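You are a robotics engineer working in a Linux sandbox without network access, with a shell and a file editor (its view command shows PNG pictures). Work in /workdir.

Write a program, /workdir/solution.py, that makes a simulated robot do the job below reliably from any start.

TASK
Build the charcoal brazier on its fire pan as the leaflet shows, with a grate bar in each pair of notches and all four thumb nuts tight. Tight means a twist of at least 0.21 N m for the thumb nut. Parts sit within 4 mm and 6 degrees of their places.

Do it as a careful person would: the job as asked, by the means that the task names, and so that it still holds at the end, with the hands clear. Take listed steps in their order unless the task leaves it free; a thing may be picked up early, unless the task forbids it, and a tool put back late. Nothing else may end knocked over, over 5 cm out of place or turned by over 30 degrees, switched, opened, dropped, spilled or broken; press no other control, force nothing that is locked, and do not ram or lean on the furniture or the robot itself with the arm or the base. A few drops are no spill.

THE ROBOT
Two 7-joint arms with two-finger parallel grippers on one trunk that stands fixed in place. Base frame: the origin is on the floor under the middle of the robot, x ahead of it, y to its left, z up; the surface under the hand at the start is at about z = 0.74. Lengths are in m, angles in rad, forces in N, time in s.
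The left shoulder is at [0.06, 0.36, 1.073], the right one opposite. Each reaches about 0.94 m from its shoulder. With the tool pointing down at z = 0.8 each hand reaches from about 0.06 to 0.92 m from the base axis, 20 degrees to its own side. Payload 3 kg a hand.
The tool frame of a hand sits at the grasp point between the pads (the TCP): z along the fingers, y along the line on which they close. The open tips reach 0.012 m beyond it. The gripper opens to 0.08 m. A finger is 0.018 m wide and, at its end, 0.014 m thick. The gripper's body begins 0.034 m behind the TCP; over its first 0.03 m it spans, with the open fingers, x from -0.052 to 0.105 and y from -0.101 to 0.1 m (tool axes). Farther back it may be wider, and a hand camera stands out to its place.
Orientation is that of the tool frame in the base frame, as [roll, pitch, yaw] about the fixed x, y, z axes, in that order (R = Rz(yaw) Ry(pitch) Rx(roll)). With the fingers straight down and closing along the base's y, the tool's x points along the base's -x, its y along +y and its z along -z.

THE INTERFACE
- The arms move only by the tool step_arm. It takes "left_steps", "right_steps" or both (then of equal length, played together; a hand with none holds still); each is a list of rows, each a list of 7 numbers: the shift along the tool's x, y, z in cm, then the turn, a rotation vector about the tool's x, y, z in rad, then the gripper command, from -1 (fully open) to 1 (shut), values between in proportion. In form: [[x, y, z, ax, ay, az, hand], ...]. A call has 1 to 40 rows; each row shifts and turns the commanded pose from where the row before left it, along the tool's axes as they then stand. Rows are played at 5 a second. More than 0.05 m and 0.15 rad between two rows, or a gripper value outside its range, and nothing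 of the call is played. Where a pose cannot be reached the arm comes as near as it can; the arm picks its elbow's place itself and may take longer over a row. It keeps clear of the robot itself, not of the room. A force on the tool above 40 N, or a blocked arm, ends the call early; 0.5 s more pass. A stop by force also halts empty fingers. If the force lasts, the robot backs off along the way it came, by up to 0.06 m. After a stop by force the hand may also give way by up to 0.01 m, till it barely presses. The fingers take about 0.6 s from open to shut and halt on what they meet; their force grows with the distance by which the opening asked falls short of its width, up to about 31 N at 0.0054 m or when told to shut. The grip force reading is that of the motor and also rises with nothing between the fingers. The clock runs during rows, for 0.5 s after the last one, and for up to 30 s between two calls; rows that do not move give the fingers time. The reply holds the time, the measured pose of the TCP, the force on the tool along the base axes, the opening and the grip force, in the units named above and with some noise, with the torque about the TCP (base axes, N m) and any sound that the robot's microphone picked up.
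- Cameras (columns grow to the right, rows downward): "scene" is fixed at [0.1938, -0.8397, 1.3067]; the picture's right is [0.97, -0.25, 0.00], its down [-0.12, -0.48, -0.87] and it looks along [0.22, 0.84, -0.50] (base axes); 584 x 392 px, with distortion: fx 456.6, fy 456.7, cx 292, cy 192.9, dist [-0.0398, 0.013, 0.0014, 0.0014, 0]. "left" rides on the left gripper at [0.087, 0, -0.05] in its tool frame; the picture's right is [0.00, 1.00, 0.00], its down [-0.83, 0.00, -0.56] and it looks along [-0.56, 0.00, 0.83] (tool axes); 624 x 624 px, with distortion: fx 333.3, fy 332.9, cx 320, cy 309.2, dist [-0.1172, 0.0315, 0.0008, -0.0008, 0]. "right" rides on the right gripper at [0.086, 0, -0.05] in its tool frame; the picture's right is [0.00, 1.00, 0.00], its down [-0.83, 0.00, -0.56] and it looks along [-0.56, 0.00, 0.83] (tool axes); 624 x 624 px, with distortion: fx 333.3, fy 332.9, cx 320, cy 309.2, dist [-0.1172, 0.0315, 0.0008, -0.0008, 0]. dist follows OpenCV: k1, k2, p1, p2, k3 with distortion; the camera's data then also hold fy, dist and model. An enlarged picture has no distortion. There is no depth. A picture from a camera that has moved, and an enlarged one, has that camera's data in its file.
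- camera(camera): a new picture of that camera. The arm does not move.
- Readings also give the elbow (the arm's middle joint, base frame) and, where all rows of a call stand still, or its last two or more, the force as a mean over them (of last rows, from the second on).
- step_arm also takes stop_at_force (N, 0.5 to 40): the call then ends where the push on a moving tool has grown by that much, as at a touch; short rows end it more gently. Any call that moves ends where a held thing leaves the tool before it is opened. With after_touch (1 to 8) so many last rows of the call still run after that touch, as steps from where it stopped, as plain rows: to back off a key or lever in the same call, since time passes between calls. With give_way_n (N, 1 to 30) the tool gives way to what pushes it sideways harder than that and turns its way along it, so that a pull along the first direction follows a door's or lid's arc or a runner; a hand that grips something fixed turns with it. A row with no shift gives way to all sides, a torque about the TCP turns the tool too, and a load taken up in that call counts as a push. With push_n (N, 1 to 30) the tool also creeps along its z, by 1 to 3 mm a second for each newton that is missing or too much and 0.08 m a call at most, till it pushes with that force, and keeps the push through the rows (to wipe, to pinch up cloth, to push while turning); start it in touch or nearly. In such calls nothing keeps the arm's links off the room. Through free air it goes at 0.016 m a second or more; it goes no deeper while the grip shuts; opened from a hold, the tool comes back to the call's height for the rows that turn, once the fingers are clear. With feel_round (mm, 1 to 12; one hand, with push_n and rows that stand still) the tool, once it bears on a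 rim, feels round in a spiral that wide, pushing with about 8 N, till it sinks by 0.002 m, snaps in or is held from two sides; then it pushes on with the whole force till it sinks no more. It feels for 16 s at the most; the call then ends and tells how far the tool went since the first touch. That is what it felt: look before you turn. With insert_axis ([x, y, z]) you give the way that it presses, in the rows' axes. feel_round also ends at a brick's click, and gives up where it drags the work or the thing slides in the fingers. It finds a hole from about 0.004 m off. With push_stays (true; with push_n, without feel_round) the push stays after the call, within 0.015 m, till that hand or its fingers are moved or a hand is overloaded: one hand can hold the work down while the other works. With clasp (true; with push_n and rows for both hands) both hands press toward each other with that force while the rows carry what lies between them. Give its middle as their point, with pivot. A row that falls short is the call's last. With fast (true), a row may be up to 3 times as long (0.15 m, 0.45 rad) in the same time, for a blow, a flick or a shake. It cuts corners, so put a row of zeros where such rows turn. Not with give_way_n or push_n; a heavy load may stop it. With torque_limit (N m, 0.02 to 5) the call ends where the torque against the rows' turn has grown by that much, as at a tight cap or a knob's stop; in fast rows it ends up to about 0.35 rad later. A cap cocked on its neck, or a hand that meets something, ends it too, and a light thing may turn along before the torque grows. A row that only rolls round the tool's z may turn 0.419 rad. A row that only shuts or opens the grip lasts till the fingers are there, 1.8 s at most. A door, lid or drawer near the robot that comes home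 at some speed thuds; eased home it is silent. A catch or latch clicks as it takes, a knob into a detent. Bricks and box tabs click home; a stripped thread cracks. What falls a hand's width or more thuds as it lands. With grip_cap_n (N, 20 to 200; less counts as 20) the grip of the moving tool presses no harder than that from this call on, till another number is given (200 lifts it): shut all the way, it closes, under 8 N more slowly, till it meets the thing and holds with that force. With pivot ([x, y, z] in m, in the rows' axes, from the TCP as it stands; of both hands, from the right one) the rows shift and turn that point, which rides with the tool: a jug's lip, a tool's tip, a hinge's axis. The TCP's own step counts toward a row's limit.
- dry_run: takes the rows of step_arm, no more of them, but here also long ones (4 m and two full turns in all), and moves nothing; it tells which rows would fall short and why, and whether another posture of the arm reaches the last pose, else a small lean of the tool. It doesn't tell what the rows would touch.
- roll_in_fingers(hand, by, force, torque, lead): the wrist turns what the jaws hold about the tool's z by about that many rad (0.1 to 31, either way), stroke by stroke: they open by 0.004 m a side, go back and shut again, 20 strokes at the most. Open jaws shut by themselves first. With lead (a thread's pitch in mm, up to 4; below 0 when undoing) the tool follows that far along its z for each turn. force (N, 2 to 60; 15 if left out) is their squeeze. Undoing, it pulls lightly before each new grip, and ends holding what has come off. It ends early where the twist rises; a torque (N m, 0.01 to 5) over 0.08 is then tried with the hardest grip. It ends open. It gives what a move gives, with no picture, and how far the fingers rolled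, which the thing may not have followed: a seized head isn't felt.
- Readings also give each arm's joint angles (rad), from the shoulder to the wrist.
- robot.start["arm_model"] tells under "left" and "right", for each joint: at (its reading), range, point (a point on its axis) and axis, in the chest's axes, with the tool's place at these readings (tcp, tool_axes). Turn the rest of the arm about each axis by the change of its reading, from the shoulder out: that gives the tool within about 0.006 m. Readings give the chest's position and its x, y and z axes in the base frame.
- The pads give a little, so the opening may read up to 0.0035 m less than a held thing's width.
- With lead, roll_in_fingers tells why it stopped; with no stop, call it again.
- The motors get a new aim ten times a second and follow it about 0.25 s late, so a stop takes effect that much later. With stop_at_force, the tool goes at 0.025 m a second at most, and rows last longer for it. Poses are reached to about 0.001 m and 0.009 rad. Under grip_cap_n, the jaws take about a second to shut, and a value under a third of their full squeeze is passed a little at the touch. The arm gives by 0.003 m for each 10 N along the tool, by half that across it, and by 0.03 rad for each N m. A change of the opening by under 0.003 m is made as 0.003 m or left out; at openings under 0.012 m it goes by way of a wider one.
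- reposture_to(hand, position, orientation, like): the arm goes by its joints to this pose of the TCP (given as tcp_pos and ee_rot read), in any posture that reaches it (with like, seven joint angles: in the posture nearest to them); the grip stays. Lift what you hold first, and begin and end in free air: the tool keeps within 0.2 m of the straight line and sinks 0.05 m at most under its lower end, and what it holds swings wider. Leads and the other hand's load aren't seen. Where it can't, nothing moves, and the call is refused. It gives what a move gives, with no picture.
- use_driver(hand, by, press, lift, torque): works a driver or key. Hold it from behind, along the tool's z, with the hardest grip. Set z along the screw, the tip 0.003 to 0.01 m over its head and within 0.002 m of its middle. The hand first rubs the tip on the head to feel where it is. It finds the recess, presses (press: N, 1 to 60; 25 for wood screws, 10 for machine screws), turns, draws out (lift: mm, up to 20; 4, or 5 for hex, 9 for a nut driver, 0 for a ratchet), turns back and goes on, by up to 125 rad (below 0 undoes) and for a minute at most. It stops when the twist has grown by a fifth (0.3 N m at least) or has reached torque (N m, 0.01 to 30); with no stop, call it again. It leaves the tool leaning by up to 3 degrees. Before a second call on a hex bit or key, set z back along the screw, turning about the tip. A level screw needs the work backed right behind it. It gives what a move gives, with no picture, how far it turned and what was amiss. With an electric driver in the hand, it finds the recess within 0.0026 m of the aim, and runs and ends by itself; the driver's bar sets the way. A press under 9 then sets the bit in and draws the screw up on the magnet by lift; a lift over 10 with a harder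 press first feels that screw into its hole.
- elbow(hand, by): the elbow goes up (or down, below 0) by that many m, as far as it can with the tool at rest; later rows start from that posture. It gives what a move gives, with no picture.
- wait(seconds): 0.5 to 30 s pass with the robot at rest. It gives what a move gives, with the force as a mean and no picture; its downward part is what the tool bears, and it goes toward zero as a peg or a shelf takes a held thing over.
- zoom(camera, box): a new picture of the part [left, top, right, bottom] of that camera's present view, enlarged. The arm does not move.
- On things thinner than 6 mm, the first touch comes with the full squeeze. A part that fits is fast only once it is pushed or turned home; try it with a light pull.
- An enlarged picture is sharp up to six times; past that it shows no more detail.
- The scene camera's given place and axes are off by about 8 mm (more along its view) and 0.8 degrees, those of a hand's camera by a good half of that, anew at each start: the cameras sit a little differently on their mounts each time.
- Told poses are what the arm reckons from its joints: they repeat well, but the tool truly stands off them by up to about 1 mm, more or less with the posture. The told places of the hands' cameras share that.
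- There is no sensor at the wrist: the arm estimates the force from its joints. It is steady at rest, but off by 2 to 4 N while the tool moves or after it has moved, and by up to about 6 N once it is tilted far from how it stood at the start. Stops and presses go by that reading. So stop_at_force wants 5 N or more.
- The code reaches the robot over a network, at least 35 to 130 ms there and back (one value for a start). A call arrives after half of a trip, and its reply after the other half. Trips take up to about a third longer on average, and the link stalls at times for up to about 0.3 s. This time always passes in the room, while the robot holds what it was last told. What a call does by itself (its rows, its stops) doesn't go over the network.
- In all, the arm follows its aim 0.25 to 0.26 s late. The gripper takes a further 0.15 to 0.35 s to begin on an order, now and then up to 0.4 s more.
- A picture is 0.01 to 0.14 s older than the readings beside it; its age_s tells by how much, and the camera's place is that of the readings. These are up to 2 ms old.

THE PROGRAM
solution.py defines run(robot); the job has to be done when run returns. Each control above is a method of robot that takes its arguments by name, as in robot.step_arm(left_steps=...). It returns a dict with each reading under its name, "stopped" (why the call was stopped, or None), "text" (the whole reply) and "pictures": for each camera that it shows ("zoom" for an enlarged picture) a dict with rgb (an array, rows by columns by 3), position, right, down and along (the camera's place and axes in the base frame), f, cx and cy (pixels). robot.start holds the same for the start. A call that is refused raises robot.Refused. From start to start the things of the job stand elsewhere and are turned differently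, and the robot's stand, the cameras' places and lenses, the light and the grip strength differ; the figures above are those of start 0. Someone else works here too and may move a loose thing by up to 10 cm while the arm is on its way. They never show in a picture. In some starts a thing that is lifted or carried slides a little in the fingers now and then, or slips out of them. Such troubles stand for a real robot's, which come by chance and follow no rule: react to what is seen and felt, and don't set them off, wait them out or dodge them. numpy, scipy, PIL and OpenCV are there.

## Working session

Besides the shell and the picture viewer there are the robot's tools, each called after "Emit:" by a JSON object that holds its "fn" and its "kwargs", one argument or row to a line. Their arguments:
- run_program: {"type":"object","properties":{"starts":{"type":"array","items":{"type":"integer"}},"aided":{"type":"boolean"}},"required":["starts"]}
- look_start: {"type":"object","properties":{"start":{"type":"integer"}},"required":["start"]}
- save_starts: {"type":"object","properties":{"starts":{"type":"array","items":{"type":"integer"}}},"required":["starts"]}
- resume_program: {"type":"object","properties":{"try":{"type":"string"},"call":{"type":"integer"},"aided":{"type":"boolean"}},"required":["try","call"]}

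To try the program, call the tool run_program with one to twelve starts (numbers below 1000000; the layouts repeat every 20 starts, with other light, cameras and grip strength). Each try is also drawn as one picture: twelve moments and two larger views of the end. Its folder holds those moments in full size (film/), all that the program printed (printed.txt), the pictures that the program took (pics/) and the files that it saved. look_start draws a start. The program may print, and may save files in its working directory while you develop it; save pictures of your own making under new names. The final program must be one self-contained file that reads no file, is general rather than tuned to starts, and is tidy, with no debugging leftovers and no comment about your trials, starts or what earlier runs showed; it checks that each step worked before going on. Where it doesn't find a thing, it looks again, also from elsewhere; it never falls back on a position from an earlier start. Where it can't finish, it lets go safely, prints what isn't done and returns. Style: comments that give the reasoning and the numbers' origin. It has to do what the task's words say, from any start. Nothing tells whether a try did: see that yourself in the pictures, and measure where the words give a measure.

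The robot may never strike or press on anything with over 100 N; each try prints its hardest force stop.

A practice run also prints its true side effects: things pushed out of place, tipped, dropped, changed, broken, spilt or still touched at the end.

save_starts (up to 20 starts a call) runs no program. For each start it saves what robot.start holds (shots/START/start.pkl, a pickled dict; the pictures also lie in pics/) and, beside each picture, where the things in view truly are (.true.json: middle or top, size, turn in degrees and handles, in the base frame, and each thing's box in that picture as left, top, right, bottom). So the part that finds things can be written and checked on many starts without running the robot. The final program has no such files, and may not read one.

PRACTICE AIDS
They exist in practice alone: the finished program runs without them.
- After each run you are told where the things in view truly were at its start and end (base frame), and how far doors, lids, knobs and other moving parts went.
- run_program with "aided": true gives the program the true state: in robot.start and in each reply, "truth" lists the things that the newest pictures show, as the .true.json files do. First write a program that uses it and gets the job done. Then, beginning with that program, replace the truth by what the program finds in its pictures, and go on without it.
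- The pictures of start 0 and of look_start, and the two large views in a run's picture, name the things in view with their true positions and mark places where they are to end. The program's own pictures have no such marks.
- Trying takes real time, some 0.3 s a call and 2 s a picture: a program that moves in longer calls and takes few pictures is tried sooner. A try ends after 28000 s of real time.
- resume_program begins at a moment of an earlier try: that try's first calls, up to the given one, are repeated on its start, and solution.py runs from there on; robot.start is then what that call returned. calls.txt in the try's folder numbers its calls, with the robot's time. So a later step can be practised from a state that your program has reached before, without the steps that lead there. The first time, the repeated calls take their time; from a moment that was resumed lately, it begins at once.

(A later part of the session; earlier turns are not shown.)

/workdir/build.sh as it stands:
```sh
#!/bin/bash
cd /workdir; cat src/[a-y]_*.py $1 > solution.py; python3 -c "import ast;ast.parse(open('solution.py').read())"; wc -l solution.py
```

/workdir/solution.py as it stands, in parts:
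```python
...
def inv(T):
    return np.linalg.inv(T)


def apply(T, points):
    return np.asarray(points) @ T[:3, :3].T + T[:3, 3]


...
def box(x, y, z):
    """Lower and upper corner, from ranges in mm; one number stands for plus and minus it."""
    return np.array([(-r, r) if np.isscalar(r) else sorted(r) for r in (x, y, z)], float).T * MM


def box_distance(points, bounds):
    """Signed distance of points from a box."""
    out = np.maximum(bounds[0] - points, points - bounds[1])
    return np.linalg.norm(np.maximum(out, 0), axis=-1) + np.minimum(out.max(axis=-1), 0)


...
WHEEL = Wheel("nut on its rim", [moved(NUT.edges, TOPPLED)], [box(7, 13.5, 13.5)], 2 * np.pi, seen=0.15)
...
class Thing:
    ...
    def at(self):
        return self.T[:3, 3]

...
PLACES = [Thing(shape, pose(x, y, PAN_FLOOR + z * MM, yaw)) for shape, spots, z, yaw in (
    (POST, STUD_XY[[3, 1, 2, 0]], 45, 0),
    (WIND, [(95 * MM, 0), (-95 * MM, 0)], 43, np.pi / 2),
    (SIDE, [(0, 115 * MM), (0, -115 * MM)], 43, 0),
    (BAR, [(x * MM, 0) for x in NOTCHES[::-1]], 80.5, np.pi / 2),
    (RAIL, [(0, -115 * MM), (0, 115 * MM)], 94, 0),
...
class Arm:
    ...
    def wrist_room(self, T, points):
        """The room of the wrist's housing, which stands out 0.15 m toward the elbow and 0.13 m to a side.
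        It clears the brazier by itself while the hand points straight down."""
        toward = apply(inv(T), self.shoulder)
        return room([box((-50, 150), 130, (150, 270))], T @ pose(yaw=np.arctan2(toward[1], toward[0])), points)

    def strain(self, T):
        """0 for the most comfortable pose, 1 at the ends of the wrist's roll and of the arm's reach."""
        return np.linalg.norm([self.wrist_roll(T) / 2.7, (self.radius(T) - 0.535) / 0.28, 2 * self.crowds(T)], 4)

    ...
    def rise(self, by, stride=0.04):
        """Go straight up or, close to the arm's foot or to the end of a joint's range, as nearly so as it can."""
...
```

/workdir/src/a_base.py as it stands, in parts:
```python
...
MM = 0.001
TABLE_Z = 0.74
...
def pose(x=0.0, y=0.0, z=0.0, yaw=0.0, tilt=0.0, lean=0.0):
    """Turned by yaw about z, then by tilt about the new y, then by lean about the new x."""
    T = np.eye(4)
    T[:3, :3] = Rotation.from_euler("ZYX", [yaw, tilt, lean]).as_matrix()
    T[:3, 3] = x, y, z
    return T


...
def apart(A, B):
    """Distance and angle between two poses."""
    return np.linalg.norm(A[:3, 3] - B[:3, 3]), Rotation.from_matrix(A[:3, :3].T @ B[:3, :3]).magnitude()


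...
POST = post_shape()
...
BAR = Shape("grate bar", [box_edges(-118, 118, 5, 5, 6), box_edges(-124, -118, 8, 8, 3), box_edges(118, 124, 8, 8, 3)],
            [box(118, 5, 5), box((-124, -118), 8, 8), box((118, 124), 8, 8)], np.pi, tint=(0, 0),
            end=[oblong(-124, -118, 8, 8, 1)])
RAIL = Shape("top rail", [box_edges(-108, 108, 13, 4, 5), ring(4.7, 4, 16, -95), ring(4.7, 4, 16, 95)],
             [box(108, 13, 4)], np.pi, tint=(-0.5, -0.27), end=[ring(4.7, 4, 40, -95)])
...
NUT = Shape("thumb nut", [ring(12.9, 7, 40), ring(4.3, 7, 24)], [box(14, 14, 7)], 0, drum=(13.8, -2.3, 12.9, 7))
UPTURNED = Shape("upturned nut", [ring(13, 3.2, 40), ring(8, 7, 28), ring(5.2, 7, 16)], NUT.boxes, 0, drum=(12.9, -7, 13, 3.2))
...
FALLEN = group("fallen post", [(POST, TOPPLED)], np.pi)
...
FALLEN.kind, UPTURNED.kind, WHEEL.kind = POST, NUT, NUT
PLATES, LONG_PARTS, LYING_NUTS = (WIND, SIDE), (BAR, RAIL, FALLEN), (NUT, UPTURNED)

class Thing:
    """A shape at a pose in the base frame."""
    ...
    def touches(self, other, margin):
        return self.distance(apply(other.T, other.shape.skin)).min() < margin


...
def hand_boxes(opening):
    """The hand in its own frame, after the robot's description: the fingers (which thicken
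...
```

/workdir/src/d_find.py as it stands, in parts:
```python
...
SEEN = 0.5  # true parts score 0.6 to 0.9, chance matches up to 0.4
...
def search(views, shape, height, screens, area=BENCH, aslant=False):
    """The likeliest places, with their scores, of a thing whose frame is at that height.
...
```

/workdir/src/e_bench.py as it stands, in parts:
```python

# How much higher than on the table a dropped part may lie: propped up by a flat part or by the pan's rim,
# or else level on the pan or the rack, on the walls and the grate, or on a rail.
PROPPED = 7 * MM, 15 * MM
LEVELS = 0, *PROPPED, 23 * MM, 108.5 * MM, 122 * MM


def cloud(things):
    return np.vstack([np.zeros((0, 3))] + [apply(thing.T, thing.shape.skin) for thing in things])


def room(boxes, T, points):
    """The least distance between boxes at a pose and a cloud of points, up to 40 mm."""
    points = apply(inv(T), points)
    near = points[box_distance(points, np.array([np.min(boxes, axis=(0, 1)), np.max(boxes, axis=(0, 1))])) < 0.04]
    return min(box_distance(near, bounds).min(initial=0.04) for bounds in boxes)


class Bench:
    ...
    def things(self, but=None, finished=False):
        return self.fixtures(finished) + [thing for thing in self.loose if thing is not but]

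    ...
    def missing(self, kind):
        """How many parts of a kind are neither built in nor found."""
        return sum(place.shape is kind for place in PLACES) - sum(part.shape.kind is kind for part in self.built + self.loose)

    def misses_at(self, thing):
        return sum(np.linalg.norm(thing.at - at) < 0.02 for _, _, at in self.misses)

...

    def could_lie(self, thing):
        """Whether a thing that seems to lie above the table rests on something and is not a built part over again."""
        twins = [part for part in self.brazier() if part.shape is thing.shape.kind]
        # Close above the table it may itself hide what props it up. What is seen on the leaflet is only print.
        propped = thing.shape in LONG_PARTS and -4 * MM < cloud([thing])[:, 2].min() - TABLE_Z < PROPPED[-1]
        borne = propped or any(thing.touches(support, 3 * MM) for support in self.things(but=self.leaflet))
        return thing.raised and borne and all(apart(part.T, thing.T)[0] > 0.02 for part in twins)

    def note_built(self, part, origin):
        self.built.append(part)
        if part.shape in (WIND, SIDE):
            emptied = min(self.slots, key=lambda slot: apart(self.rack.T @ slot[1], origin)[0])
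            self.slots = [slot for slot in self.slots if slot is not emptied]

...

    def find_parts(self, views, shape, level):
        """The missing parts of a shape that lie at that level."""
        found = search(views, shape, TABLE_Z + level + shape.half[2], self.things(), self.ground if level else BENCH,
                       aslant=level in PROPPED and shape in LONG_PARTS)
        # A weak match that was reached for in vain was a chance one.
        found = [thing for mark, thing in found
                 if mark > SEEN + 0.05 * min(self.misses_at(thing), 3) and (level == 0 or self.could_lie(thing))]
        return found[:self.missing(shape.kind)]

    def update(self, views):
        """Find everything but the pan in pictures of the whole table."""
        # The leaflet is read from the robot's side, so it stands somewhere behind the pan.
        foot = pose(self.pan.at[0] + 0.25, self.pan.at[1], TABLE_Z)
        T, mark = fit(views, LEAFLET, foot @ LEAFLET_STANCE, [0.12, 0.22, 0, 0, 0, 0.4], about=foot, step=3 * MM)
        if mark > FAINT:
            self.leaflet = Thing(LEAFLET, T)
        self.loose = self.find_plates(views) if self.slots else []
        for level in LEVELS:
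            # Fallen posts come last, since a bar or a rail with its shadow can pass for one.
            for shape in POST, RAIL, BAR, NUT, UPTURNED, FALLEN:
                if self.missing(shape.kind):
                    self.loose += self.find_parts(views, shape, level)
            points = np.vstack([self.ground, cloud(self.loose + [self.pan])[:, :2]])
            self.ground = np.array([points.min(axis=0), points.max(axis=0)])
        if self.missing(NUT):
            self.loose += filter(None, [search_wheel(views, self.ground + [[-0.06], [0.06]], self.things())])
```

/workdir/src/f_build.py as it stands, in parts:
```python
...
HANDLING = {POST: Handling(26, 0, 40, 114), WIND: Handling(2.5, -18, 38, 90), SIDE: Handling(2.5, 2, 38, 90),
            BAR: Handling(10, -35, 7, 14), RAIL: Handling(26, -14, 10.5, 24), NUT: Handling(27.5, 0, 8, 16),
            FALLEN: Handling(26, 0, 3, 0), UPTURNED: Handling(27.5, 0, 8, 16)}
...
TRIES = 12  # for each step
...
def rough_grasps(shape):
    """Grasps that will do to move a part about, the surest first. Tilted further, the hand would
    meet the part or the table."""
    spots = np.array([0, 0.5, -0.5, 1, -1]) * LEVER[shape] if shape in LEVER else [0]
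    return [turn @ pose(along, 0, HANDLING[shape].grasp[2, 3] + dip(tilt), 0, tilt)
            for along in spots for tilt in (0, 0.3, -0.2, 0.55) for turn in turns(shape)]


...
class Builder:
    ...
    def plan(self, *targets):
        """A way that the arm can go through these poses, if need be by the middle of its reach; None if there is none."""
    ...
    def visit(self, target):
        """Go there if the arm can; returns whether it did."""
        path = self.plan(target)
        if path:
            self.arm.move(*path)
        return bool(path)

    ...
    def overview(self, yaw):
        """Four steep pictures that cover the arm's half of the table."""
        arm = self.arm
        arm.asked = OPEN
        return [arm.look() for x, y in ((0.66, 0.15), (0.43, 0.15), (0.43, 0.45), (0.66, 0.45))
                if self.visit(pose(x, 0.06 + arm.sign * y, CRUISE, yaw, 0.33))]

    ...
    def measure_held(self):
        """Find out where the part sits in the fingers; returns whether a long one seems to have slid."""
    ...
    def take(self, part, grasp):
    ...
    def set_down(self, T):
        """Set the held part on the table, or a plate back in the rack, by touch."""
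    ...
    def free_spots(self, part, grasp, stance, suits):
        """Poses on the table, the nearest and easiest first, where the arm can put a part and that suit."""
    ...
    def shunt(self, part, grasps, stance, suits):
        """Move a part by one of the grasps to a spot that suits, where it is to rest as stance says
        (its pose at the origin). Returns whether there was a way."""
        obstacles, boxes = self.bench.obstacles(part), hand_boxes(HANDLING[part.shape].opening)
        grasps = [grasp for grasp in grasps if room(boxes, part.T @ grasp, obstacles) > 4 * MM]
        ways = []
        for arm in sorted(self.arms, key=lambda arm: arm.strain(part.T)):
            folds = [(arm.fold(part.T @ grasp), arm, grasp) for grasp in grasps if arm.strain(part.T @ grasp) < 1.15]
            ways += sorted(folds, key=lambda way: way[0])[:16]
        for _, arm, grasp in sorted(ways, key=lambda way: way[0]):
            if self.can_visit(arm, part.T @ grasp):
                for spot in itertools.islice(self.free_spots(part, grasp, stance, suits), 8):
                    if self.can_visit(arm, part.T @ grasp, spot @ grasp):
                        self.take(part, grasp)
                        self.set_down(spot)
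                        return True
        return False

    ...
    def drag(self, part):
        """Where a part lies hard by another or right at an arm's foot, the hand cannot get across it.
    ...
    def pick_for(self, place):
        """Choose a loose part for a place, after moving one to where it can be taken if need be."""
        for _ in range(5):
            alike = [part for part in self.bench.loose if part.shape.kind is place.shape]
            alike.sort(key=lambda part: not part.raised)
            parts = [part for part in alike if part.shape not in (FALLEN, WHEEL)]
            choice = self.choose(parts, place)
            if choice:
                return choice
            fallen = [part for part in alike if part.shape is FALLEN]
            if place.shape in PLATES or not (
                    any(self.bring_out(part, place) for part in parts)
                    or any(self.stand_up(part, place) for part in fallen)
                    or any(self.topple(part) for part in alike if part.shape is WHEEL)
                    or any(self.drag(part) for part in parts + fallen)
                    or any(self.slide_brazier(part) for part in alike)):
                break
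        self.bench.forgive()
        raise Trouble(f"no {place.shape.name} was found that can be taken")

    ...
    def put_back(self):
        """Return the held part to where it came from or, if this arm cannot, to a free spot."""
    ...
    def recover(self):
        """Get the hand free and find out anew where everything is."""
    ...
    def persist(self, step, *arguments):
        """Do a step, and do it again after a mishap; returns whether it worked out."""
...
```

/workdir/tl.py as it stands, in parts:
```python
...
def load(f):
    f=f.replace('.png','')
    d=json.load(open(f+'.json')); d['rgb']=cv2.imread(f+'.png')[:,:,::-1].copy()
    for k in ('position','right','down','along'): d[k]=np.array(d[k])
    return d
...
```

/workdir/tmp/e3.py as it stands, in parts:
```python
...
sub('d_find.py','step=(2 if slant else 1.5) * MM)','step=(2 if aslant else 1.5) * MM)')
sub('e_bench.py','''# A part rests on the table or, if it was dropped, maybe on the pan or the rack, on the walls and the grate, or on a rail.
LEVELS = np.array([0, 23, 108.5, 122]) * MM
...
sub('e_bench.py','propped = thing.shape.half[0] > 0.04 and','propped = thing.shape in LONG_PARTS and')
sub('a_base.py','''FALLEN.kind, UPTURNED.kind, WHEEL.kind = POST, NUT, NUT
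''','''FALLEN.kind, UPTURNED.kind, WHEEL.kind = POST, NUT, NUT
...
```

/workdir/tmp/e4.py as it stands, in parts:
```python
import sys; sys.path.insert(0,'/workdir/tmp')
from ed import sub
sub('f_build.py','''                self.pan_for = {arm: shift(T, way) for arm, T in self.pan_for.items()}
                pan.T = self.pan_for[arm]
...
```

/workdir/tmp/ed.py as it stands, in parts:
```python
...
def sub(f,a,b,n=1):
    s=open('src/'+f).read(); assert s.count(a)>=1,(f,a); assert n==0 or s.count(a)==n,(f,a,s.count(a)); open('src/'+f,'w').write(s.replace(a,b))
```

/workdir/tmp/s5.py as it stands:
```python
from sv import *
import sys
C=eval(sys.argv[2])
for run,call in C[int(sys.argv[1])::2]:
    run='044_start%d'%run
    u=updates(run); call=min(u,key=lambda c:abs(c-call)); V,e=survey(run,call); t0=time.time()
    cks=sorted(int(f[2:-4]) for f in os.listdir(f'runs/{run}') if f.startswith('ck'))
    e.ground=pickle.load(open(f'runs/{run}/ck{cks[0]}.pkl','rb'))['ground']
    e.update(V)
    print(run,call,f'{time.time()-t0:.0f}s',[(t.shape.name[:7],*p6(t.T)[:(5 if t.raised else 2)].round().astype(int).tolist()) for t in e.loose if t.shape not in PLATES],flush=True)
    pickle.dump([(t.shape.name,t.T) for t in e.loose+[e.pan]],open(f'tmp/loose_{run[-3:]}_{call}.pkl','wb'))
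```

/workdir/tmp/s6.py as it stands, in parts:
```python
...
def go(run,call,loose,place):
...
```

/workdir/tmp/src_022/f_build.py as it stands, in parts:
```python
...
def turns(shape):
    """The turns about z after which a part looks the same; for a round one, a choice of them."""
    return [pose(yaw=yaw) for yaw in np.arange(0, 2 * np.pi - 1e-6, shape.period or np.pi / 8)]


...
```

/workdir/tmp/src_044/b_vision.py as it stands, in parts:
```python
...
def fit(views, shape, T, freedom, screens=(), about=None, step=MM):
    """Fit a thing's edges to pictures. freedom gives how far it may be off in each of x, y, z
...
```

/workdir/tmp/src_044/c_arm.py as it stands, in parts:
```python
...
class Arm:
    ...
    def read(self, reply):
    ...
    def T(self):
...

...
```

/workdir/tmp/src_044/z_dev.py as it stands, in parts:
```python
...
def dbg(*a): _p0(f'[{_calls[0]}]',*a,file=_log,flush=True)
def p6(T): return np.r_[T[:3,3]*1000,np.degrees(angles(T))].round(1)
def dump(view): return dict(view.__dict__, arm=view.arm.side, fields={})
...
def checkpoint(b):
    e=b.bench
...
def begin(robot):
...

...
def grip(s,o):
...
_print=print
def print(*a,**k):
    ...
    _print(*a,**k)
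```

```bash
cd /workdir && cat > tmp/e5.py <<'EOF'
import sys; sys.path.insert(0,'/workdir/tmp')
from ed import sub
sub('f_build.py','''        grasps = [grasp for grasp in grasps if room(boxes, part.T @ grasp, obstacles) > 4 * MM]
''','''        if part.raised:  # a shallower hold keeps the fingertips off what it lies on
            grasps = grasps + [pose(z=4 * MM) @ grasp for grasp in grasps]
        grasps = [grasp for grasp in grasps if room(boxes, part.T @ grasp, obstacles) > 4 * MM]
''')
EOF
./py tmp/e5.py; cat > tmp/s8.py <<'EOF'
exec(open('tmp/s6.py').read().split("go('044")[0])
go('044_start411',913,'tmp/loose_411_913.pkl',10)
L=pickle.load(open('tmp/loose_406_603.pkl','rb')); T=pose(.4397,-.4108,.786,np.radians(30),0,np.radians(-20.4)); L.insert(0,('post',T)); pickle.dump(L,open('tmp/l.pkl','wb'))
go('044_start406',603,'tmp/l.pkl',3)
ob=cloud([Thing(SH[n],X) for n,X in L[1:]])
for up in (0,4,8):
  print(up,[round(room(hand_boxes(.038),T@pose(z=up*MM)@g,ob)*1e3,1) for g in rough_grasps(POST)],[round(room(hand_boxes(.05),T@pose(z=up*MM,yaw=np.pi/4)@g,ob)*1e3,1) for g in rough_grasps(POST)[:4]])
EOF
timeout 300 ./py tmp/s8.py; sed -n 1,60p src/d_find.py
```

```text
('shunt', array([517.6, 283.9, 754.1, 120.1,   2.2,   0. ]), array([ 0.,  0., 11.,  0.,  0.,  0.]))
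('stroke', array([ 439.7, -410.8,  786. ,   30. ,    0. ,  -20.4]))
0 [np.float64(-10.4), np.float64(-1.8), np.float64(-10.4), np.float64(-8.2), np.float64(-8.5), np.float64(-2.3), np.float64(-6.1), np.float64(-0.5), np.float64(-8.1), np.float64(-0.5), np.float64(-9.7), np.float64(-14.8), np.float64(-13.9), np.float64(-7.8), np.float64(-6.3), np.float64(-0.6)] [np.float64(-5.8), np.float64(-7.2), np.float64(-5.8), np.float64(-7.2)]
4 [np.float64(-7.8), np.float64(-0.5), np.float64(-7.8), np.float64(-5.6), np.float64(-6.7), np.float64(-0.9), np.float64(-6.4), np.float64(0.1), np.float64(-6.1), np.float64(-0.5), np.float64(-6.7), np.float64(-14.8), np.float64(-10.8), np.float64(-7.8), np.float64(-6.1), np.float64(1.3)] [np.float64(-6.6), np.float64(-3.7), np.float64(-6.6), np.float64(-3.7)]
8 [np.float64(-6.1), np.float64(-0.5), np.float64(-6.1), np.float64(-1.9), np.float64(-5.9), np.float64(0.1), np.float64(-6.4), np.float64(1.3), np.float64(-6.2), np.float64(0.0), np.float64(-6.1), np.float64(-12.6), np.float64(-7.8), np.float64(-5.9), np.float64(-6.4), np.float64(1.3)] [np.float64(-6.6), np.float64(0.3), np.float64(-6.6), np.float64(0.3)]


# ---------------------------------------------------------------- finding things

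BENCH = (0.15, -0.68), (0.92, 0.75)  # the part of the table that the arms can work on
SEEN = 0.5  # true parts score 0.6 to 0.9, chance matches up to 0.4
FAINT = 0.35  # the same limit for large outlines, which chance matches far worse


def tint_error(views, thing):
    """How far the colour along a thing's middle line is from its kind's."""
    points = apply(thing.T, np.linspace(-0.8, 0.8, 30)[:, None] * [thing.shape.half[0], 0, 0])
    colours = [sample(view.rgb, view.project(points)[None])[0][view.shows(points)] for view in views]
    colours = np.log(np.vstack(colours) + 5.0)
    if len(colours) == 0:
        return 0.0
    return np.linalg.norm(np.median(colours[:, [0, 2]] - colours[:, [1]], axis=0) - thing.shape.tint)


def search(views, shape, height, screens, area=BENCH, aslant=False):
    """The likeliest places, with their scores, of a thing whose frame is at that height.
    Its top outline proposes places, a fit of all its edges judges them."""
    edges = moved(shape.edges, pose(z=height))
    level = edges[np.abs(edges[:, 5]) < 0.1]
    top = np.median(level[level[:, 2] > level[:, 2].max() - 3.5 * MM, 2])
    outline = level[np.abs(level[:, 2] - top) < MM]
    half = np.abs(outline[:, :2]).max(axis=0)
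    pixel = 1.5 * MM if half.max() < 0.06 else 2 * MM
    turn = 1.3 * pixel / half.max()
    yaws = np.arange(0, shape.period, turn) if shape.period else [0]
    freedoms = [[max(2 * MM, half[0] / 15), 2 * MM, 0, 0, 0, turn if shape.period else 0]]
    if aslant:
        # One end may lie as high as the pan's rim. Five freedoms at once would take minutes, so they are sought in turn.
        across = np.array([0, 5 * MM, 7 * MM, 0, 16 * MM / half[0], 2 * turn])
        freedoms = [across, [half[0] / 2, 0, 0, 0, 0, 0], across / 4]
    found = []
    # There are four of a kind at the most; three times as many proposals allow for chance matches.
    for x, y, yaw in Plan(views, top, *area, pixel).matches(outline, yaws, 13, np.maximum(half / 2, 4 * MM)):
        T = pose(x, y, height, yaw)
        for freedom in freedoms:
            T, mark = fit(views, shape, T, freedom, screens, step=(2 if aslant else 1.5) * MM)
        thing = Thing(shape, T)
        if shape.tint is not None:
            # Sun and sky shift a tint by up to 0.15; a shadow on the yellow table is 0.3 off grey.
            mark -= max(0, tint_error(views, thing) - 0.15)
        if not any(screen.touches(thing, -3 * MM) for screen in screens):
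            found.append((mark, thing))
    kept = []
    for mark, thing in sorted(found, key=lambda pair: -pair[0]):
        if not any(thing.touches(other, 2 * MM) for _, other in kept):
            kept.append((mark, thing))
    return kept


def search_wheel(views, ground, screens):
    """A nut that stands on its rim somewhere on that stretch of the table, or None. Its shiny rim shows
    few edges, so it is sought by its colour: brass has about half as much blue for its green as the table."""
    height = TABLE_Z + WHEEL.half[2]
    points = np.dstack(np.broadcast_arrays(*np.meshgrid(*[np.arange(low, high, 3 * MM) for low, high in ground.T]), height))
    total, count = np.zeros(points.shape[:2]), np.zeros(points.shape[:2])
```

```bash
cd /workdir && cat > tmp/e6.py <<'EOF'
import sys; sys.path.insert(0,'/workdir/tmp')
from ed import sub
sub('d_find.py','''    if aslant:
        # One end may lie as high as the pan's rim. Five freedoms at once would take minutes, so they are sought in turn.
        across = np.array([0, 5 * MM, 7 * MM, 0, 16 * MM / half[0], 2 * turn])
        freedoms = [across, [half[0] / 2, 0, 0, 0, 0, 0], across / 4]
''','''    # Five freedoms at once would take minutes, so those of a slanted thing are sought in turn.
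    if aslant and shape is POST:  # it may lean by 25 degrees any way
        freedoms += [[0, 0, 0, 0.45, 0.45, 0], [MM, MM, 2 * MM, 0.05, 0.05, 0.1]]
    elif aslant:  # one end may lie as high as the pan's rim
        across = np.array([0, 5 * MM, 7 * MM, 0, 16 * MM / half[0], 2 * turn])
        freedoms = [across, [half[0] / 2, 0, 0, 0, 0, 0], across / 4]
''')
sub('d_find.py','''T, mark = fit(views, shape, T, freedom, screens, step=(2 if aslant else 1.5) * MM)''','''T, mark = fit(views, shape, T, freedom, screens, T @ pose(z=top - height), (2 if aslant else 1.5) * MM)''')
sub('e_bench.py','''# How much higher than on the table a dropped part may lie: propped up by a flat part or by the pan's rim,
# or else level on the pan or the rack, on the walls and the grate, or on a rail.
PROPPED = 7 * MM, 15 * MM
LEVELS = 0, *PROPPED, 23 * MM, 108.5 * MM, 122 * MM
''','''# Fallen posts are sought last, since a bar or a rail with its shadow can pass for one.
LOOSE = POST, RAIL, BAR, NUT, UPTURNED, FALLEN
# How else a dropped part may come to rest, as (shape, how much higher than on the table, whether aslant): propped up
# by a flat part or the pan's rim; level on a flat part, the pan or the rack, the walls or a rail; or leaning.
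MISHAPS = ([(shape, level * MM, True) for level in (7, 15) for shape in LONG_PARTS]
           + [(shape, level * MM, False) for level in (9, 23, 108.5, 122) for shape in LOOSE] + [(POST, 0, True)])
''')
sub('a_base.py','(BAR, RAIL, FALLEN), (NUT','(RAIL, BAR, FALLEN), (NUT')
s=open('src/e_bench.py').read()
a=s.index('    def could_lie'); b=s.index('    def note_built')
s=s[:a]+'''    def could_lie(self, thing):
        """Whether a thing that is not flat on the table rests on something and is not a known part over again."""
        others = self.things(but=self.leaflet)  # what is seen on the leaflet is only print
        if any(other.shape.kind is thing.shape.kind and apart(other.T, thing.T)[0] < 0.02 for other in others):
            return False
        # A long part may itself hide the nut that props it up.
        propped = thing.shape in LONG_PARTS and -4 * MM < cloud([thing])[:, 2].min() - TABLE_Z < 15 * MM
        return (thing.raised or thing.shape is POST) and (propped or any(thing.touches(other, 3 * MM) for other in others))

'''+s[b:]
a=s.index('    def find_parts'); b=s.index('    def update')
s=s[:a]+'''    def adopt(self, matches):
        """Count the good ones of these matches among the loose parts, as far as parts of their kind are missing."""
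        for mark, thing in matches:
            # A weak match that was reached for in vain was a chance one.
            if self.missing(thing.shape.kind) and mark > SEEN + 0.05 * min(self.misses_at(thing), 3):
                self.loose.append(thing)

'''+s[b:]
a=s.index('        for level in LEVELS:'); b=s.index('        if self.missing(NUT):')
s=s[:a]+'''        for shape in LOOSE:
            if self.missing(shape.kind):
                self.adopt(search(views, shape, TABLE_Z + shape.half[2], self.things()))
        points = np.vstack([self.ground, cloud(self.loose + [self.pan])[:, :2]])
        self.ground = np.array([points.min(axis=0), points.max(axis=0)])
        for shape, level, aslant in MISHAPS:
            if self.missing(shape.kind):
                matches = search(views, shape, TABLE_Z + level + shape.half[2], self.things(), self.ground, aslant)
                self.adopt(match for match in matches if self.could_lie(match[1]))
'''+s[b:]
open('src/e_bench.py','w').write(s)
EOF
./py tmp/e6.py; C="((411,913),(406,603),(401,1250),(410,247),(411,2985),(403,3040))"
(OMP_NUM_THREADS=1 timeout 560 ./py tmp/s5.py 0 $C > tmp/o0.txt 2>&1 & OMP_NUM_THREADS=1 timeout 560 ./py tmp/s5.py 1 $C > tmp/o1.txt 2>&1; wait); cat tmp/o0.txt tmp/o1.txt; grep -h "update" runs/044_start401/dbg.txt | sed -n 4p | cut -c1-300;  grep -h "update" runs/044_start403/dbg.txt | tail -1 | cut -c1-300
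```

```text
044_start411 913 45s [('top rai', 426, 358), ('top rai', 500, 358), ('grate b', 558, 217), ('thumb n', 262, -235), ('thumb n', 334, -146), ('thumb n', 606, 251), ('thumb n', 583, 205), ('grate b', 518, 284, 754, 120, 2)]
044_start401 1251 86s [('top rai', 476, 408), ('thumb n', 579, 402), ('thumb n', 578, 342), ('thumb n', 326, -344), ('thumb n', 292, -136)]
044_start411 2989 86s [('grate b', 558, 217), ('thumb n', 578, 201), ('grate b', 430, 69, 775, 90, -2), ('upturne', 297, 133, 770, 0, 0)]
044_start406 603 191s [('top rai', 432, 246), ('top rai', 536, 360), ('grate b', 369, 297), ('grate b', 284, 308), ('grate b', 324, 291), ('grate b', 225, 130), ('thumb n', 634, 227), ('thumb n', 531, 162), ('thumb n', 309, -363), ('thumb n', 331, -538), ('post', 440, -410)]
044_start410 247 117s [('post', 374, -378), ('post', 408, -157), ('post', 609, -111), ('post', 400, -226), ('top rai', 476, 368), ('top rai', 559, 365), ('grate b', 422, 391), ('grate b', 299, 414), ('grate b', 388, 358), ('grate b', 346, 347), ('thumb n', 426, -432), ('thumb n', 415, -305), ('thumb n', 587, 84), ('nut on ', 584, 51)]
044_start403 2977 45s [('thumb n', 353, -103), ('nut on ', 357, 262)]
[1251] update [('top rai', 476, 408), ('thumb n', 579, 402), ('thumb n', 326, -345), ('thumb n', 578, 342), ('thumb n', 292, -136)] 60s
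[2977] update [('thumb n', 353, -103), ('nut on ', 357, 261)] 47s
```

```bash
cd /workdir && cat > tmp/e7.py <<'EOF'
import sys; sys.path.insert(0,'/workdir/tmp')
from ed import sub
sub('e_bench.py','''        # A long part may itself hide the nut''','''        # Between the walls, shadows pass for parts; a true one there would be out of reach anyway.
        if not self.slots and box_distance(apply(inv(self.pan.T), thing.at), box(110, 130, (0, 60))) < 0:
            return False
        # A long part may itself hide the nut''')
sub('e_bench.py','''    def note_built(self''','''    def is_buried(self, part):
        return any(other.at[2] > part.at[2] and other.raised and other.touches(part, 4 * MM) for other in self.loose)

    def note_built(self''')
sub('f_build.py','''            parts = [part for part in alike if part.shape not in (FALLEN, WHEEL)]
''','''            parts = [part for part in alike if part.shape not in (FALLEN, WHEEL)]
            parts = [part for part in parts if not self.bench.is_buried(part)] or parts
''')
sub('f_build.py','''any(self.drag(part) for part in parts + fallen)''','''any(self.drag(part) for part in alike if part.shape is not WHEEL)''')
EOF
grep -q is_buried src/e_bench.py || ./py tmp/e7.py
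cat > src/z_slant.py <<'EOF'

# ---- test: lay parts across others and fetch them again
import random
_rng=random.Random()
def truth_of(b,shape,at):
    c=[t for t in getattr(b,'truth',[]) if t['name'].split()[-1]==shape.name.split()[-1]]
    c=sorted(c,key=lambda t:np.linalg.norm(np.array(t['centre'])-at))[:1]
    return [(t['centre'],t.get('yaw'),t.get('tilt')) for t in c]
def drop(b,place):
    shape=place.shape
    part,goal=b.pick_for(place); b.take(part,HANDLING[shape].grasp); arm=b.arm
    for _ in range(40):
        if shape is POST:
            flats=[t for t in b.bench.loose if t.shape in (BAR,RAIL)]
            if _rng.random()<0.5: at=_rng.choice(flats).at; way=_rng.choice((0,np.pi))+_rng.uniform(-.4,.4); z=0.075
            else:
                s=_rng.choice((1,-1)); at=apply(b.bench.pan.T,[_rng.uniform(-.04,.04),s*0.134,0]); way=-s*np.pi/2+_rng.uniform(-.3,.3); z=0.055
            T=pose(at[0],at[1],TABLE_Z+z,way)@pose(-0.035,0,0,0,0.55); hands=[T@t@inv(arm.held.T) for t in turns(POST)]
        else:
            o=_rng.choice([t for t in b.bench.loose if t.shape in (BAR,RAIL,NUT)])
            T=pose(o.at[0],o.at[1]+_rng.uniform(-.06,.06)*(o.shape is not NUT),TABLE_Z+0.06,np.pi/2+_rng.choice((1,-1))*_rng.uniform(.2,.9))@pose(_rng.uniform(-.11,.11))
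            hands=[T@t@inv(arm.held.T) for t in turns(shape)]
        ob=cloud(b.bench.things())
        H=min(hands,key=arm.strain)
        if arm.strain(H)<0.9 and T[0,3]>0.33 and room(hand_boxes(0.045),H,ob)>8*MM and room(shape.boxes,T,ob)>3*MM and arm.wrist_room(H,ob)>8*MM and b.visit(H): break
    else:
        b.put_back(); return None
    arm.held=None; dbg('INJECT',shape.name,p6(T)); arm.grip(arm.opening+0.016); arm.rise(0.08); return T
def fetch(b,place,T,before,again):
    b.recover(); shape=place.shape
    twin={}
    for t in b.bench.loose:
        if t.shape.kind is shape and not t.raised and t.shape is not FALLEN and any(np.linalg.norm(t.at-p)<0.02 for p in before):
            twin[t]=t.shape; t.shape=copy.copy(t.shape); t.shape.kind=None
    dbg('CAND',[(t.shape.name,p6(t.T)) for t in b.bench.loose if t.shape.kind is shape])
    try: part,goal=b.pick_for(place)
    finally:
        for t,s in twin.items(): t.shape=s
    b.take(part,HANDLING[shape].grasp); b.arm.rise(0.12); b.measure_held(); dbg('HELD',p6(b.arm.held.T))
    g=inv(b.arm.held.T)
    for S in itertools.islice(b.free_spots(Thing(shape,T),g,pose(z=shape.half[2]),lambda T,o:True),6):
        if b.plan(S@g): return b.set_down(S)
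    b.put_back()
def run(robot):
    global TRIES
    try:
        _rng.seed(int(robot.start['pictures']['scene']['rgb'].astype(int).sum())); b=begin(robot); TRIES=3; out=[]
        for i in (8,_rng.choice((8,12)),0):
            place=PLACES[i]
            try: T=drop(b,place)
            except (Trouble,robot.Refused) as t: dbg('drop failed',t); b.persist(lambda again:b.recover()); continue
            if T is not None:
                before=[t.at.copy() for t in b.bench.loose if t.shape.kind is place.shape]
                out.append((place.shape.name[-4:],b.persist(lambda again:fetch(b,place,T,before,again))))
                if not out[-1][1]: b.persist(lambda again:b.recover())
                b.arm.read(b.robot.wait(seconds=0.5)); checkpoint(b)
        print('END',out)
    except Exception: print(traceback.format_exc()[-900:])
def print(*a):
    dbg('PRINT',*a)
    if not str(a[0]).startswith('Setback'): _print(*a)
EOF
./build.sh "src/z_dev.py src/z_slant.py" && timeout 200 ./py tmp/s8.py 2>&1 | head -2 && cd tmp && ../py -c "
import solution; print('ok')"
```

```text
2175 solution.py
('shunt', array([517.6, 283.9, 754. , 120.2,   2.3,   0. ]), array([ 0.,  0., 11.,  0.,  0.,  0.]))
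no post was found that can be taken
ok
```

Emit:
{"fn": "run_program", "kwargs": {
  "starts": [501,502,505,507,509,513],
  "aided": true
}}

```text
start 501: the program ran to its end; ended at 941 s after 550 calls; force stops 0; side effects: none; picture: runs/045_start501/film.png
truly, at the start (base frame, m): grooved post middle [0.4, -0.129, 0.785], turned -32.0 degrees; grate bar middle [0.293, 0.426, 0.748], turned -84.0 degrees; grooved post middle [0.393, -0.263, 0.785], turned 95.0 degrees; grate bar middle [0.338, 0.405, 0.748], turned -90.0 degrees; grooved post middle [0.406, -0.359, 0.785], turned -45.0 degrees; grate bar middle [0.387, 0.39, 0.748], turned 93.0 degrees; grooved post middle [0.313, -0.241, 0.785], turned -63.0 degrees; grate bar middle [0.43, 0.422, 0.748], turned -88.0 degrees; vented wind plate middle [0.556, -0.218, 0.791], turned -89.0 degrees; notched side plate middle [0.466, -0.219, 0.791], turned -89.0 degrees; top rail middle [0.478, 0.408, 0.744], turned -94.0 degrees; vented wind plate middle [0.601, -0.217, 0.791], turned -89.0 degrees; notched side plate middle [0.511, -0.218, 0.791], turned -89.0 degrees; top rail middle [0.654, 0.467, 0.744], turned 142.0 degrees; thumb nut middle [0.602, 0.273, 0.747], turned -60.0 degrees; thumb nut middle [0.327, -0.345, 0.747], turned -171.0 degrees
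truly, at the end (base frame, m): grooved post middle [0.619, 0.321, 0.753], turned 89.0 degrees; grate bar middle [0.293, 0.426, 0.748], turned -84.0 degrees; grooved post middle [0.393, -0.263, 0.785], turned 95.0 degrees; grate bar middle [0.338, 0.405, 0.748], turned -90.0 degrees; grooved post middle [0.406, -0.359, 0.785], turned -45.0 degrees; grate bar middle [0.387, 0.39, 0.748], turned 93.0 degrees; grooved post middle [0.313, -0.241, 0.785], turned -63.0 degrees; grate bar middle [0.64, 0.342, 0.748], turned -180.0 degrees; vented wind plate middle [0.556, -0.218, 0.791], turned -89.0 degrees; notched side plate middle [0.466, -0.219, 0.791], turned -89.0 degrees; top rail middle [0.478, 0.408, 0.744], turned -94.0 degrees; vented wind plate middle [0.601, -0.217, 0.791], turned -89.0 degrees; notched side plate middle [0.511, -0.218, 0.791], turned -89.0 degrees; top rail middle [0.654, 0.467, 0.744], turned 142.0 degrees; thumb nut middle [0.602, 0.273, 0.747], turned -60.0 degrees; thumb nut middle [0.605, 0.122, 0.747], turned -128.0 degrees
END [(' bar', True), (' bar', True), ('post', False)]

start 502: the program ran to its end; ended at 814 s after 487 calls; force stops 0; side effects: none; picture: runs/045_start502/film.png
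truly, at the start (base frame, m): grooved post middle [0.337, -0.088, 0.785], turned -106.0 degrees; grate bar middle [0.35, 0.335, 0.748], turned -92.0 degrees; grooved post middle [0.413, -0.272, 0.785], turned 150.0 degrees; grate bar middle [0.388, 0.31, 0.748], turned -90.0 degrees; grooved post middle [0.41, -0.398, 0.785], turned -93.0 degrees; grate bar middle [0.435, 0.292, 0.748], turned -95.0 degrees; grooved post middle [0.412, -0.331, 0.785], turned -23.0 degrees; grate bar middle [0.497, 0.341, 0.748], turned -93.0 degrees; vented wind plate middle [0.587, -0.276, 0.791], turned -80.0 degrees; notched side plate middle [0.499, -0.292, 0.791], turned -80.0 degrees; top rail middle [0.547, 0.311, 0.744], turned -91.0 degrees; vented wind plate middle [0.632, -0.268, 0.791], turned -80.0 degrees; notched side plate middle [0.543, -0.284, 0.791], turned -80.0 degrees; top rail middle [0.617, 0.414, 0.744], turned -86.0 degrees; thumb nut middle [0.787, 0.329, 0.747], turned -12.0 degrees; thumb nut middle [0.531, -0.16, 0.747], turned 148.0 degrees
truly, at the end (base frame, m): 
END [(' bar', False), ('rail', True), ('post', True)]

start 505: the program ran to its end; ended at 629 s after 381 calls; force stops 0; side effects: none; picture: runs/045_start505/film.png
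truly, at the start (base frame, m): grooved post middle [0.349, -0.117, 0.785], turned 87.0 degrees; grate bar middle [0.322, 0.281, 0.748], turned -88.0 degrees; grooved post middle [0.422, -0.331, 0.785], turned -154.0 degrees; grate bar middle [0.38, 0.36, 0.748], turned -93.0 degrees; grooved post middle [0.324, -0.339, 0.785], turned 4.0 degrees; grate bar middle [0.433, 0.35, 0.748], turned 85.0 degrees; grooved post middle [0.484, -0.108, 0.785], turned 142.0 degrees; grate bar middle [0.486, 0.346, 0.748], turned -89.0 degrees; vented wind plate middle [0.605, -0.285, 0.791], turned -114.0 degrees; notched side plate middle [0.523, -0.249, 0.791], turned -114.0 degrees; top rail middle [0.528, 0.364, 0.744], turned -91.0 degrees; vented wind plate middle [0.647, -0.303, 0.791], turned -114.0 degrees; notched side plate middle [0.564, -0.267, 0.791], turned -114.0 degrees; top rail middle [0.59, 0.357, 0.744], turned -87.0 degrees; thumb nut middle [0.721, 0.427, 0.747], turned -19.0 degrees; thumb nut middle [0.331, 0.057, 0.747], turned -144.0 degrees
truly, at the end (base frame, m): grooved post middle [0.34, -0.101, 0.785], turned 90.0 degrees; grate bar middle [0.67, 0.319, 0.748], turned 91.0 degrees; grooved post middle [0.422, -0.331, 0.785], turned -154.0 degrees; grate bar middle [0.38, 0.36, 0.748], turned -93.0 degrees; grooved post middle [0.324, -0.339, 0.785], turned 4.0 degrees; grate bar middle [0.433, 0.35, 0.748], turned 85.0 degrees; grooved post middle [0.484, -0.108, 0.785], turned 142.0 degrees; grate bar middle [0.486, 0.346, 0.748], turned -89.0 degrees; vented wind plate middle [0.605, -0.285, 0.791], turned -114.0 degrees; notched side plate middle [0.523, -0.249, 0.791], turned -114.0 degrees; top rail middle [0.528, 0.364, 0.744], turned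 -91.0 degrees; vented wind plate middle [0.647, -0.303, 0.791], turned -114.0 degrees; notched side plate middle [0.564, -0.267, 0.791], turned -114.0 degrees; top rail middle [0.61, 0.348, 0.744], turned -90.0 degrees; thumb nut middle [0.721, 0.427, 0.747], turned -19.0 degrees; thumb nut middle [0.331, 0.057, 0.747], turned -144.0 degrees
END [(' bar', True), ('rail', True), ('post', True)]

start 507: the program ran to its end; ended at 592 s after 379 calls; force stops 0; side effects: none; picture: runs/045_start507/film.png
truly, at the start (base frame, m): grooved post middle [0.313, -0.106, 0.785], turned -143.0 degrees; grate bar middle [0.277, 0.419, 0.748], turned -99.0 degrees; grooved post middle [0.397, -0.1, 0.785], turned -41.0 degrees; grate bar middle [0.338, 0.438, 0.748], turned -92.0 degrees; grooved post middle [0.529, -0.35, 0.785], turned -8.0 degrees; grate bar middle [0.377, 0.431, 0.748], turned -92.0 degrees; grooved post middle [0.41, -0.205, 0.785], turned -152.0 degrees; grate bar middle [0.437, 0.388, 0.748], turned -91.0 degrees; vented wind plate middle [0.572, -0.178, 0.791], turned -75.0 degrees; notched side plate middle [0.485, -0.201, 0.791], turned -75.0 degrees; top rail middle [0.488, 0.46, 0.744], turned -84.0 degrees; vented wind plate middle [0.616, -0.167, 0.791], turned -75.0 degrees; notched side plate middle [0.529, -0.19, 0.791], turned -75.0 degrees; top rail middle [0.561, 0.398, 0.744], turned -89.0 degrees; thumb nut middle [0.612, 0.304, 0.747], turned -12.0 degrees; thumb nut middle [0.412, -0.274, 0.747], turned -179.0 degrees
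truly, at the end (base frame, m): grooved post middle [0.52, 0.593, 0.785], turned 0.0 degrees; grate bar middle [0.277, 0.419, 0.748], turned -99.0 degrees; grooved post middle [0.397, -0.1, 0.785], turned -41.0 degrees; grate bar middle [0.338, 0.438, 0.748], turned -92.0 degrees; grooved post middle [0.529, -0.35, 0.785], turned -8.0 degrees; grate bar middle [0.377, 0.432, 0.748], turned -91.0 degrees; grooved post middle [0.41, -0.205, 0.785], turned -152.0 degrees; grate bar middle [0.434, 0.412, 0.748], turned 90.0 degrees; vented wind plate middle [0.572, -0.178, 0.791], turned -75.0 degrees; notched side plate middle [0.485, -0.201, 0.791], turned -75.0 degrees; top rail middle [0.642, 0.525, 0.744], turned -125.0 degrees; vented wind plate middle [0.616, -0.167, 0.791], turned -75.0 degrees; notched side plate middle [0.529, -0.19, 0.791], turned -75.0 degrees; top rail middle [0.558, 0.397, 0.744], turned -87.0 degrees; thumb nut middle [0.612, 0.304, 0.747], turned -12.0 degrees; thumb nut middle [0.412, -0.274, 0.747], turned -179.0 degrees
END [(' bar', True), ('post', True)]

start 509: the program ran to its end; ended at 881 s after 497 calls; force stops 0; side effects: none; picture: runs/045_start509/film.png
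truly, at the start (base frame, m): grooved post middle [0.447, -0.385, 0.785], turned 76.0 degrees; grate bar middle [0.285, 0.333, 0.748], turned -89.0 degrees; grooved post middle [0.509, -0.446, 0.785], turned 139.0 degrees; grate bar middle [0.331, 0.285, 0.748], turned -94.0 degrees; grooved post middle [0.36, -0.237, 0.785], turned -110.0 degrees; grate bar middle [0.383, 0.331, 0.748], turned -89.0 degrees; grooved post middle [0.375, -0.289, 0.785], turned -157.0 degrees; grate bar middle [0.427, 0.324, 0.748], turned -90.0 degrees; vented wind plate middle [0.584, -0.275, 0.791], turned -88.0 degrees; notched side plate middle [0.494, -0.277, 0.791], turned -88.0 degrees; top rail middle [0.498, 0.337, 0.744], turned -89.0 degrees; vented wind plate middle [0.629, -0.273, 0.791], turned -88.0 degrees; notched side plate middle [0.539, -0.276, 0.791], turned -88.0 degrees; top rail middle [0.557, 0.34, 0.744], turned -88.0 degrees; thumb nut middle [0.666, 0.156, 0.747], turned 89.0 degrees; thumb nut middle [0.337, -0.374, 0.747], turned 153.0 degrees
truly, at the end (base frame, m): grooved post middle [0.447, -0.385, 0.785], turned 76.0 degrees; grate bar middle [0.285, 0.333, 0.748], turned -89.0 degrees; grooved post middle [0.64, 0.344, 0.785], turned 45.0 degrees; grate bar middle [0.423, 0.335, 0.758], turned -117.0 degrees; grate bar middle [0.383, 0.331, 0.748], turned -89.0 degrees; grate bar middle [0.427, 0.324, 0.748], turned -90.0 degrees; vented wind plate middle [0.584, -0.275, 0.791], turned -88.0 degrees; notched side plate middle [0.494, -0.277, 0.791], turned -88.0 degrees; top rail middle [0.498, 0.337, 0.744], turned -89.0 degrees; vented wind plate middle [0.629, -0.273, 0.791], turned -88.0 degrees; notched side plate middle [0.539, -0.276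, 0.791], turned -88.0 degrees; top rail middle [0.558, 0.34, 0.744], turned -88.0 degrees; thumb nut middle [0.666, 0.156, 0.747], turned 89.0 degrees; thumb nut middle [0.541, 0.195, 0.747], turned 24.0 degrees; leaflet middle [0.804, 0.003, 0.873], turned -93.0 degrees; brazier fire pan middle [0.452, 0.01, 0.809], turned -90.0 degrees
END [(' bar', True), (' bar', False), ('post', True)]

start 513: the program ran to its end; ended at 985 s after 577 calls; force stops 0; side effects: none; picture: runs/045_start513/film.png
truly, at the start (base frame, m): grooved post middle [0.541, -0.424, 0.785], turned -24.0 degrees; grate bar middle [0.245, 0.259, 0.748], turned -86.0 degrees; grooved post middle [0.323, -0.416, 0.785], turned -91.0 degrees; grate bar middle [0.297, 0.302, 0.748], turned -87.0 degrees; grooved post middle [0.485, -0.401, 0.785], turned 146.0 degrees; grate bar middle [0.342, 0.298, 0.748], turned -92.0 degrees; grooved post middle [0.533, -0.281, 0.785], turned 175.0 degrees; grate bar middle [0.39, 0.298, 0.748], turned -91.0 degrees; vented wind plate middle [0.391, -0.258, 0.791], turned -97.0 degrees; notched side plate middle [0.301, -0.248, 0.791], turned -97.0 degrees; top rail middle [0.442, 0.305, 0.744], turned 89.0 degrees; vented wind plate middle [0.436, -0.263, 0.791], turned -97.0 degrees; notched side plate middle [0.346, -0.253, 0.791], turned -97.0 degrees; top rail middle [0.597, 0.362, 0.744], turned 88.0 degrees; thumb nut middle [0.58, -0.03, 0.747], turned 56.0 degrees; thumb nut middle [0.557, -0.13, 0.747], turned 19.0 degrees
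truly, at the end (base frame, m): grooved post middle [0.511, 0.232, 0.753], turned -6.0 degrees; grate bar middle [0.245, 0.259, 0.748], turned -86.0 degrees; grate bar middle [0.54, -0.1, 0.772], turned -53.0 degrees; grooved post middle [0.485, -0.401, 0.785], turned 146.0 degrees; grate bar middle [0.342, 0.298, 0.748], turned -92.0 degrees; grooved post middle [0.581, -0.202, 0.785], turned -135.0 degrees; grate bar middle [0.39, 0.298, 0.748], turned -91.0 degrees; vented wind plate middle [0.391, -0.258, 0.791], turned -97.0 degrees; notched side plate middle [0.301, -0.248, 0.791], turned -97.0 degrees; top rail middle [0.442, 0.305, 0.744], turned 89.0 degrees; vented wind plate middle [0.436, -0.263, 0.791], turned -97.0 degrees; notched side plate middle [0.346, -0.253, 0.791], turned -97.0 degrees; top rail middle [0.451, 0.31, 0.752], turned 47.0 degrees; thumb nut middle [0.58, -0.03, 0.747], turned 56.0 degrees; thumb nut middle [0.557, -0.13, 0.747], turned 19.0 degrees; thumb nut middle [0.58, 0.105, 0.747], turned -46.0 degrees
END [(' bar', False), ('rail', False), ('post', True)]
```

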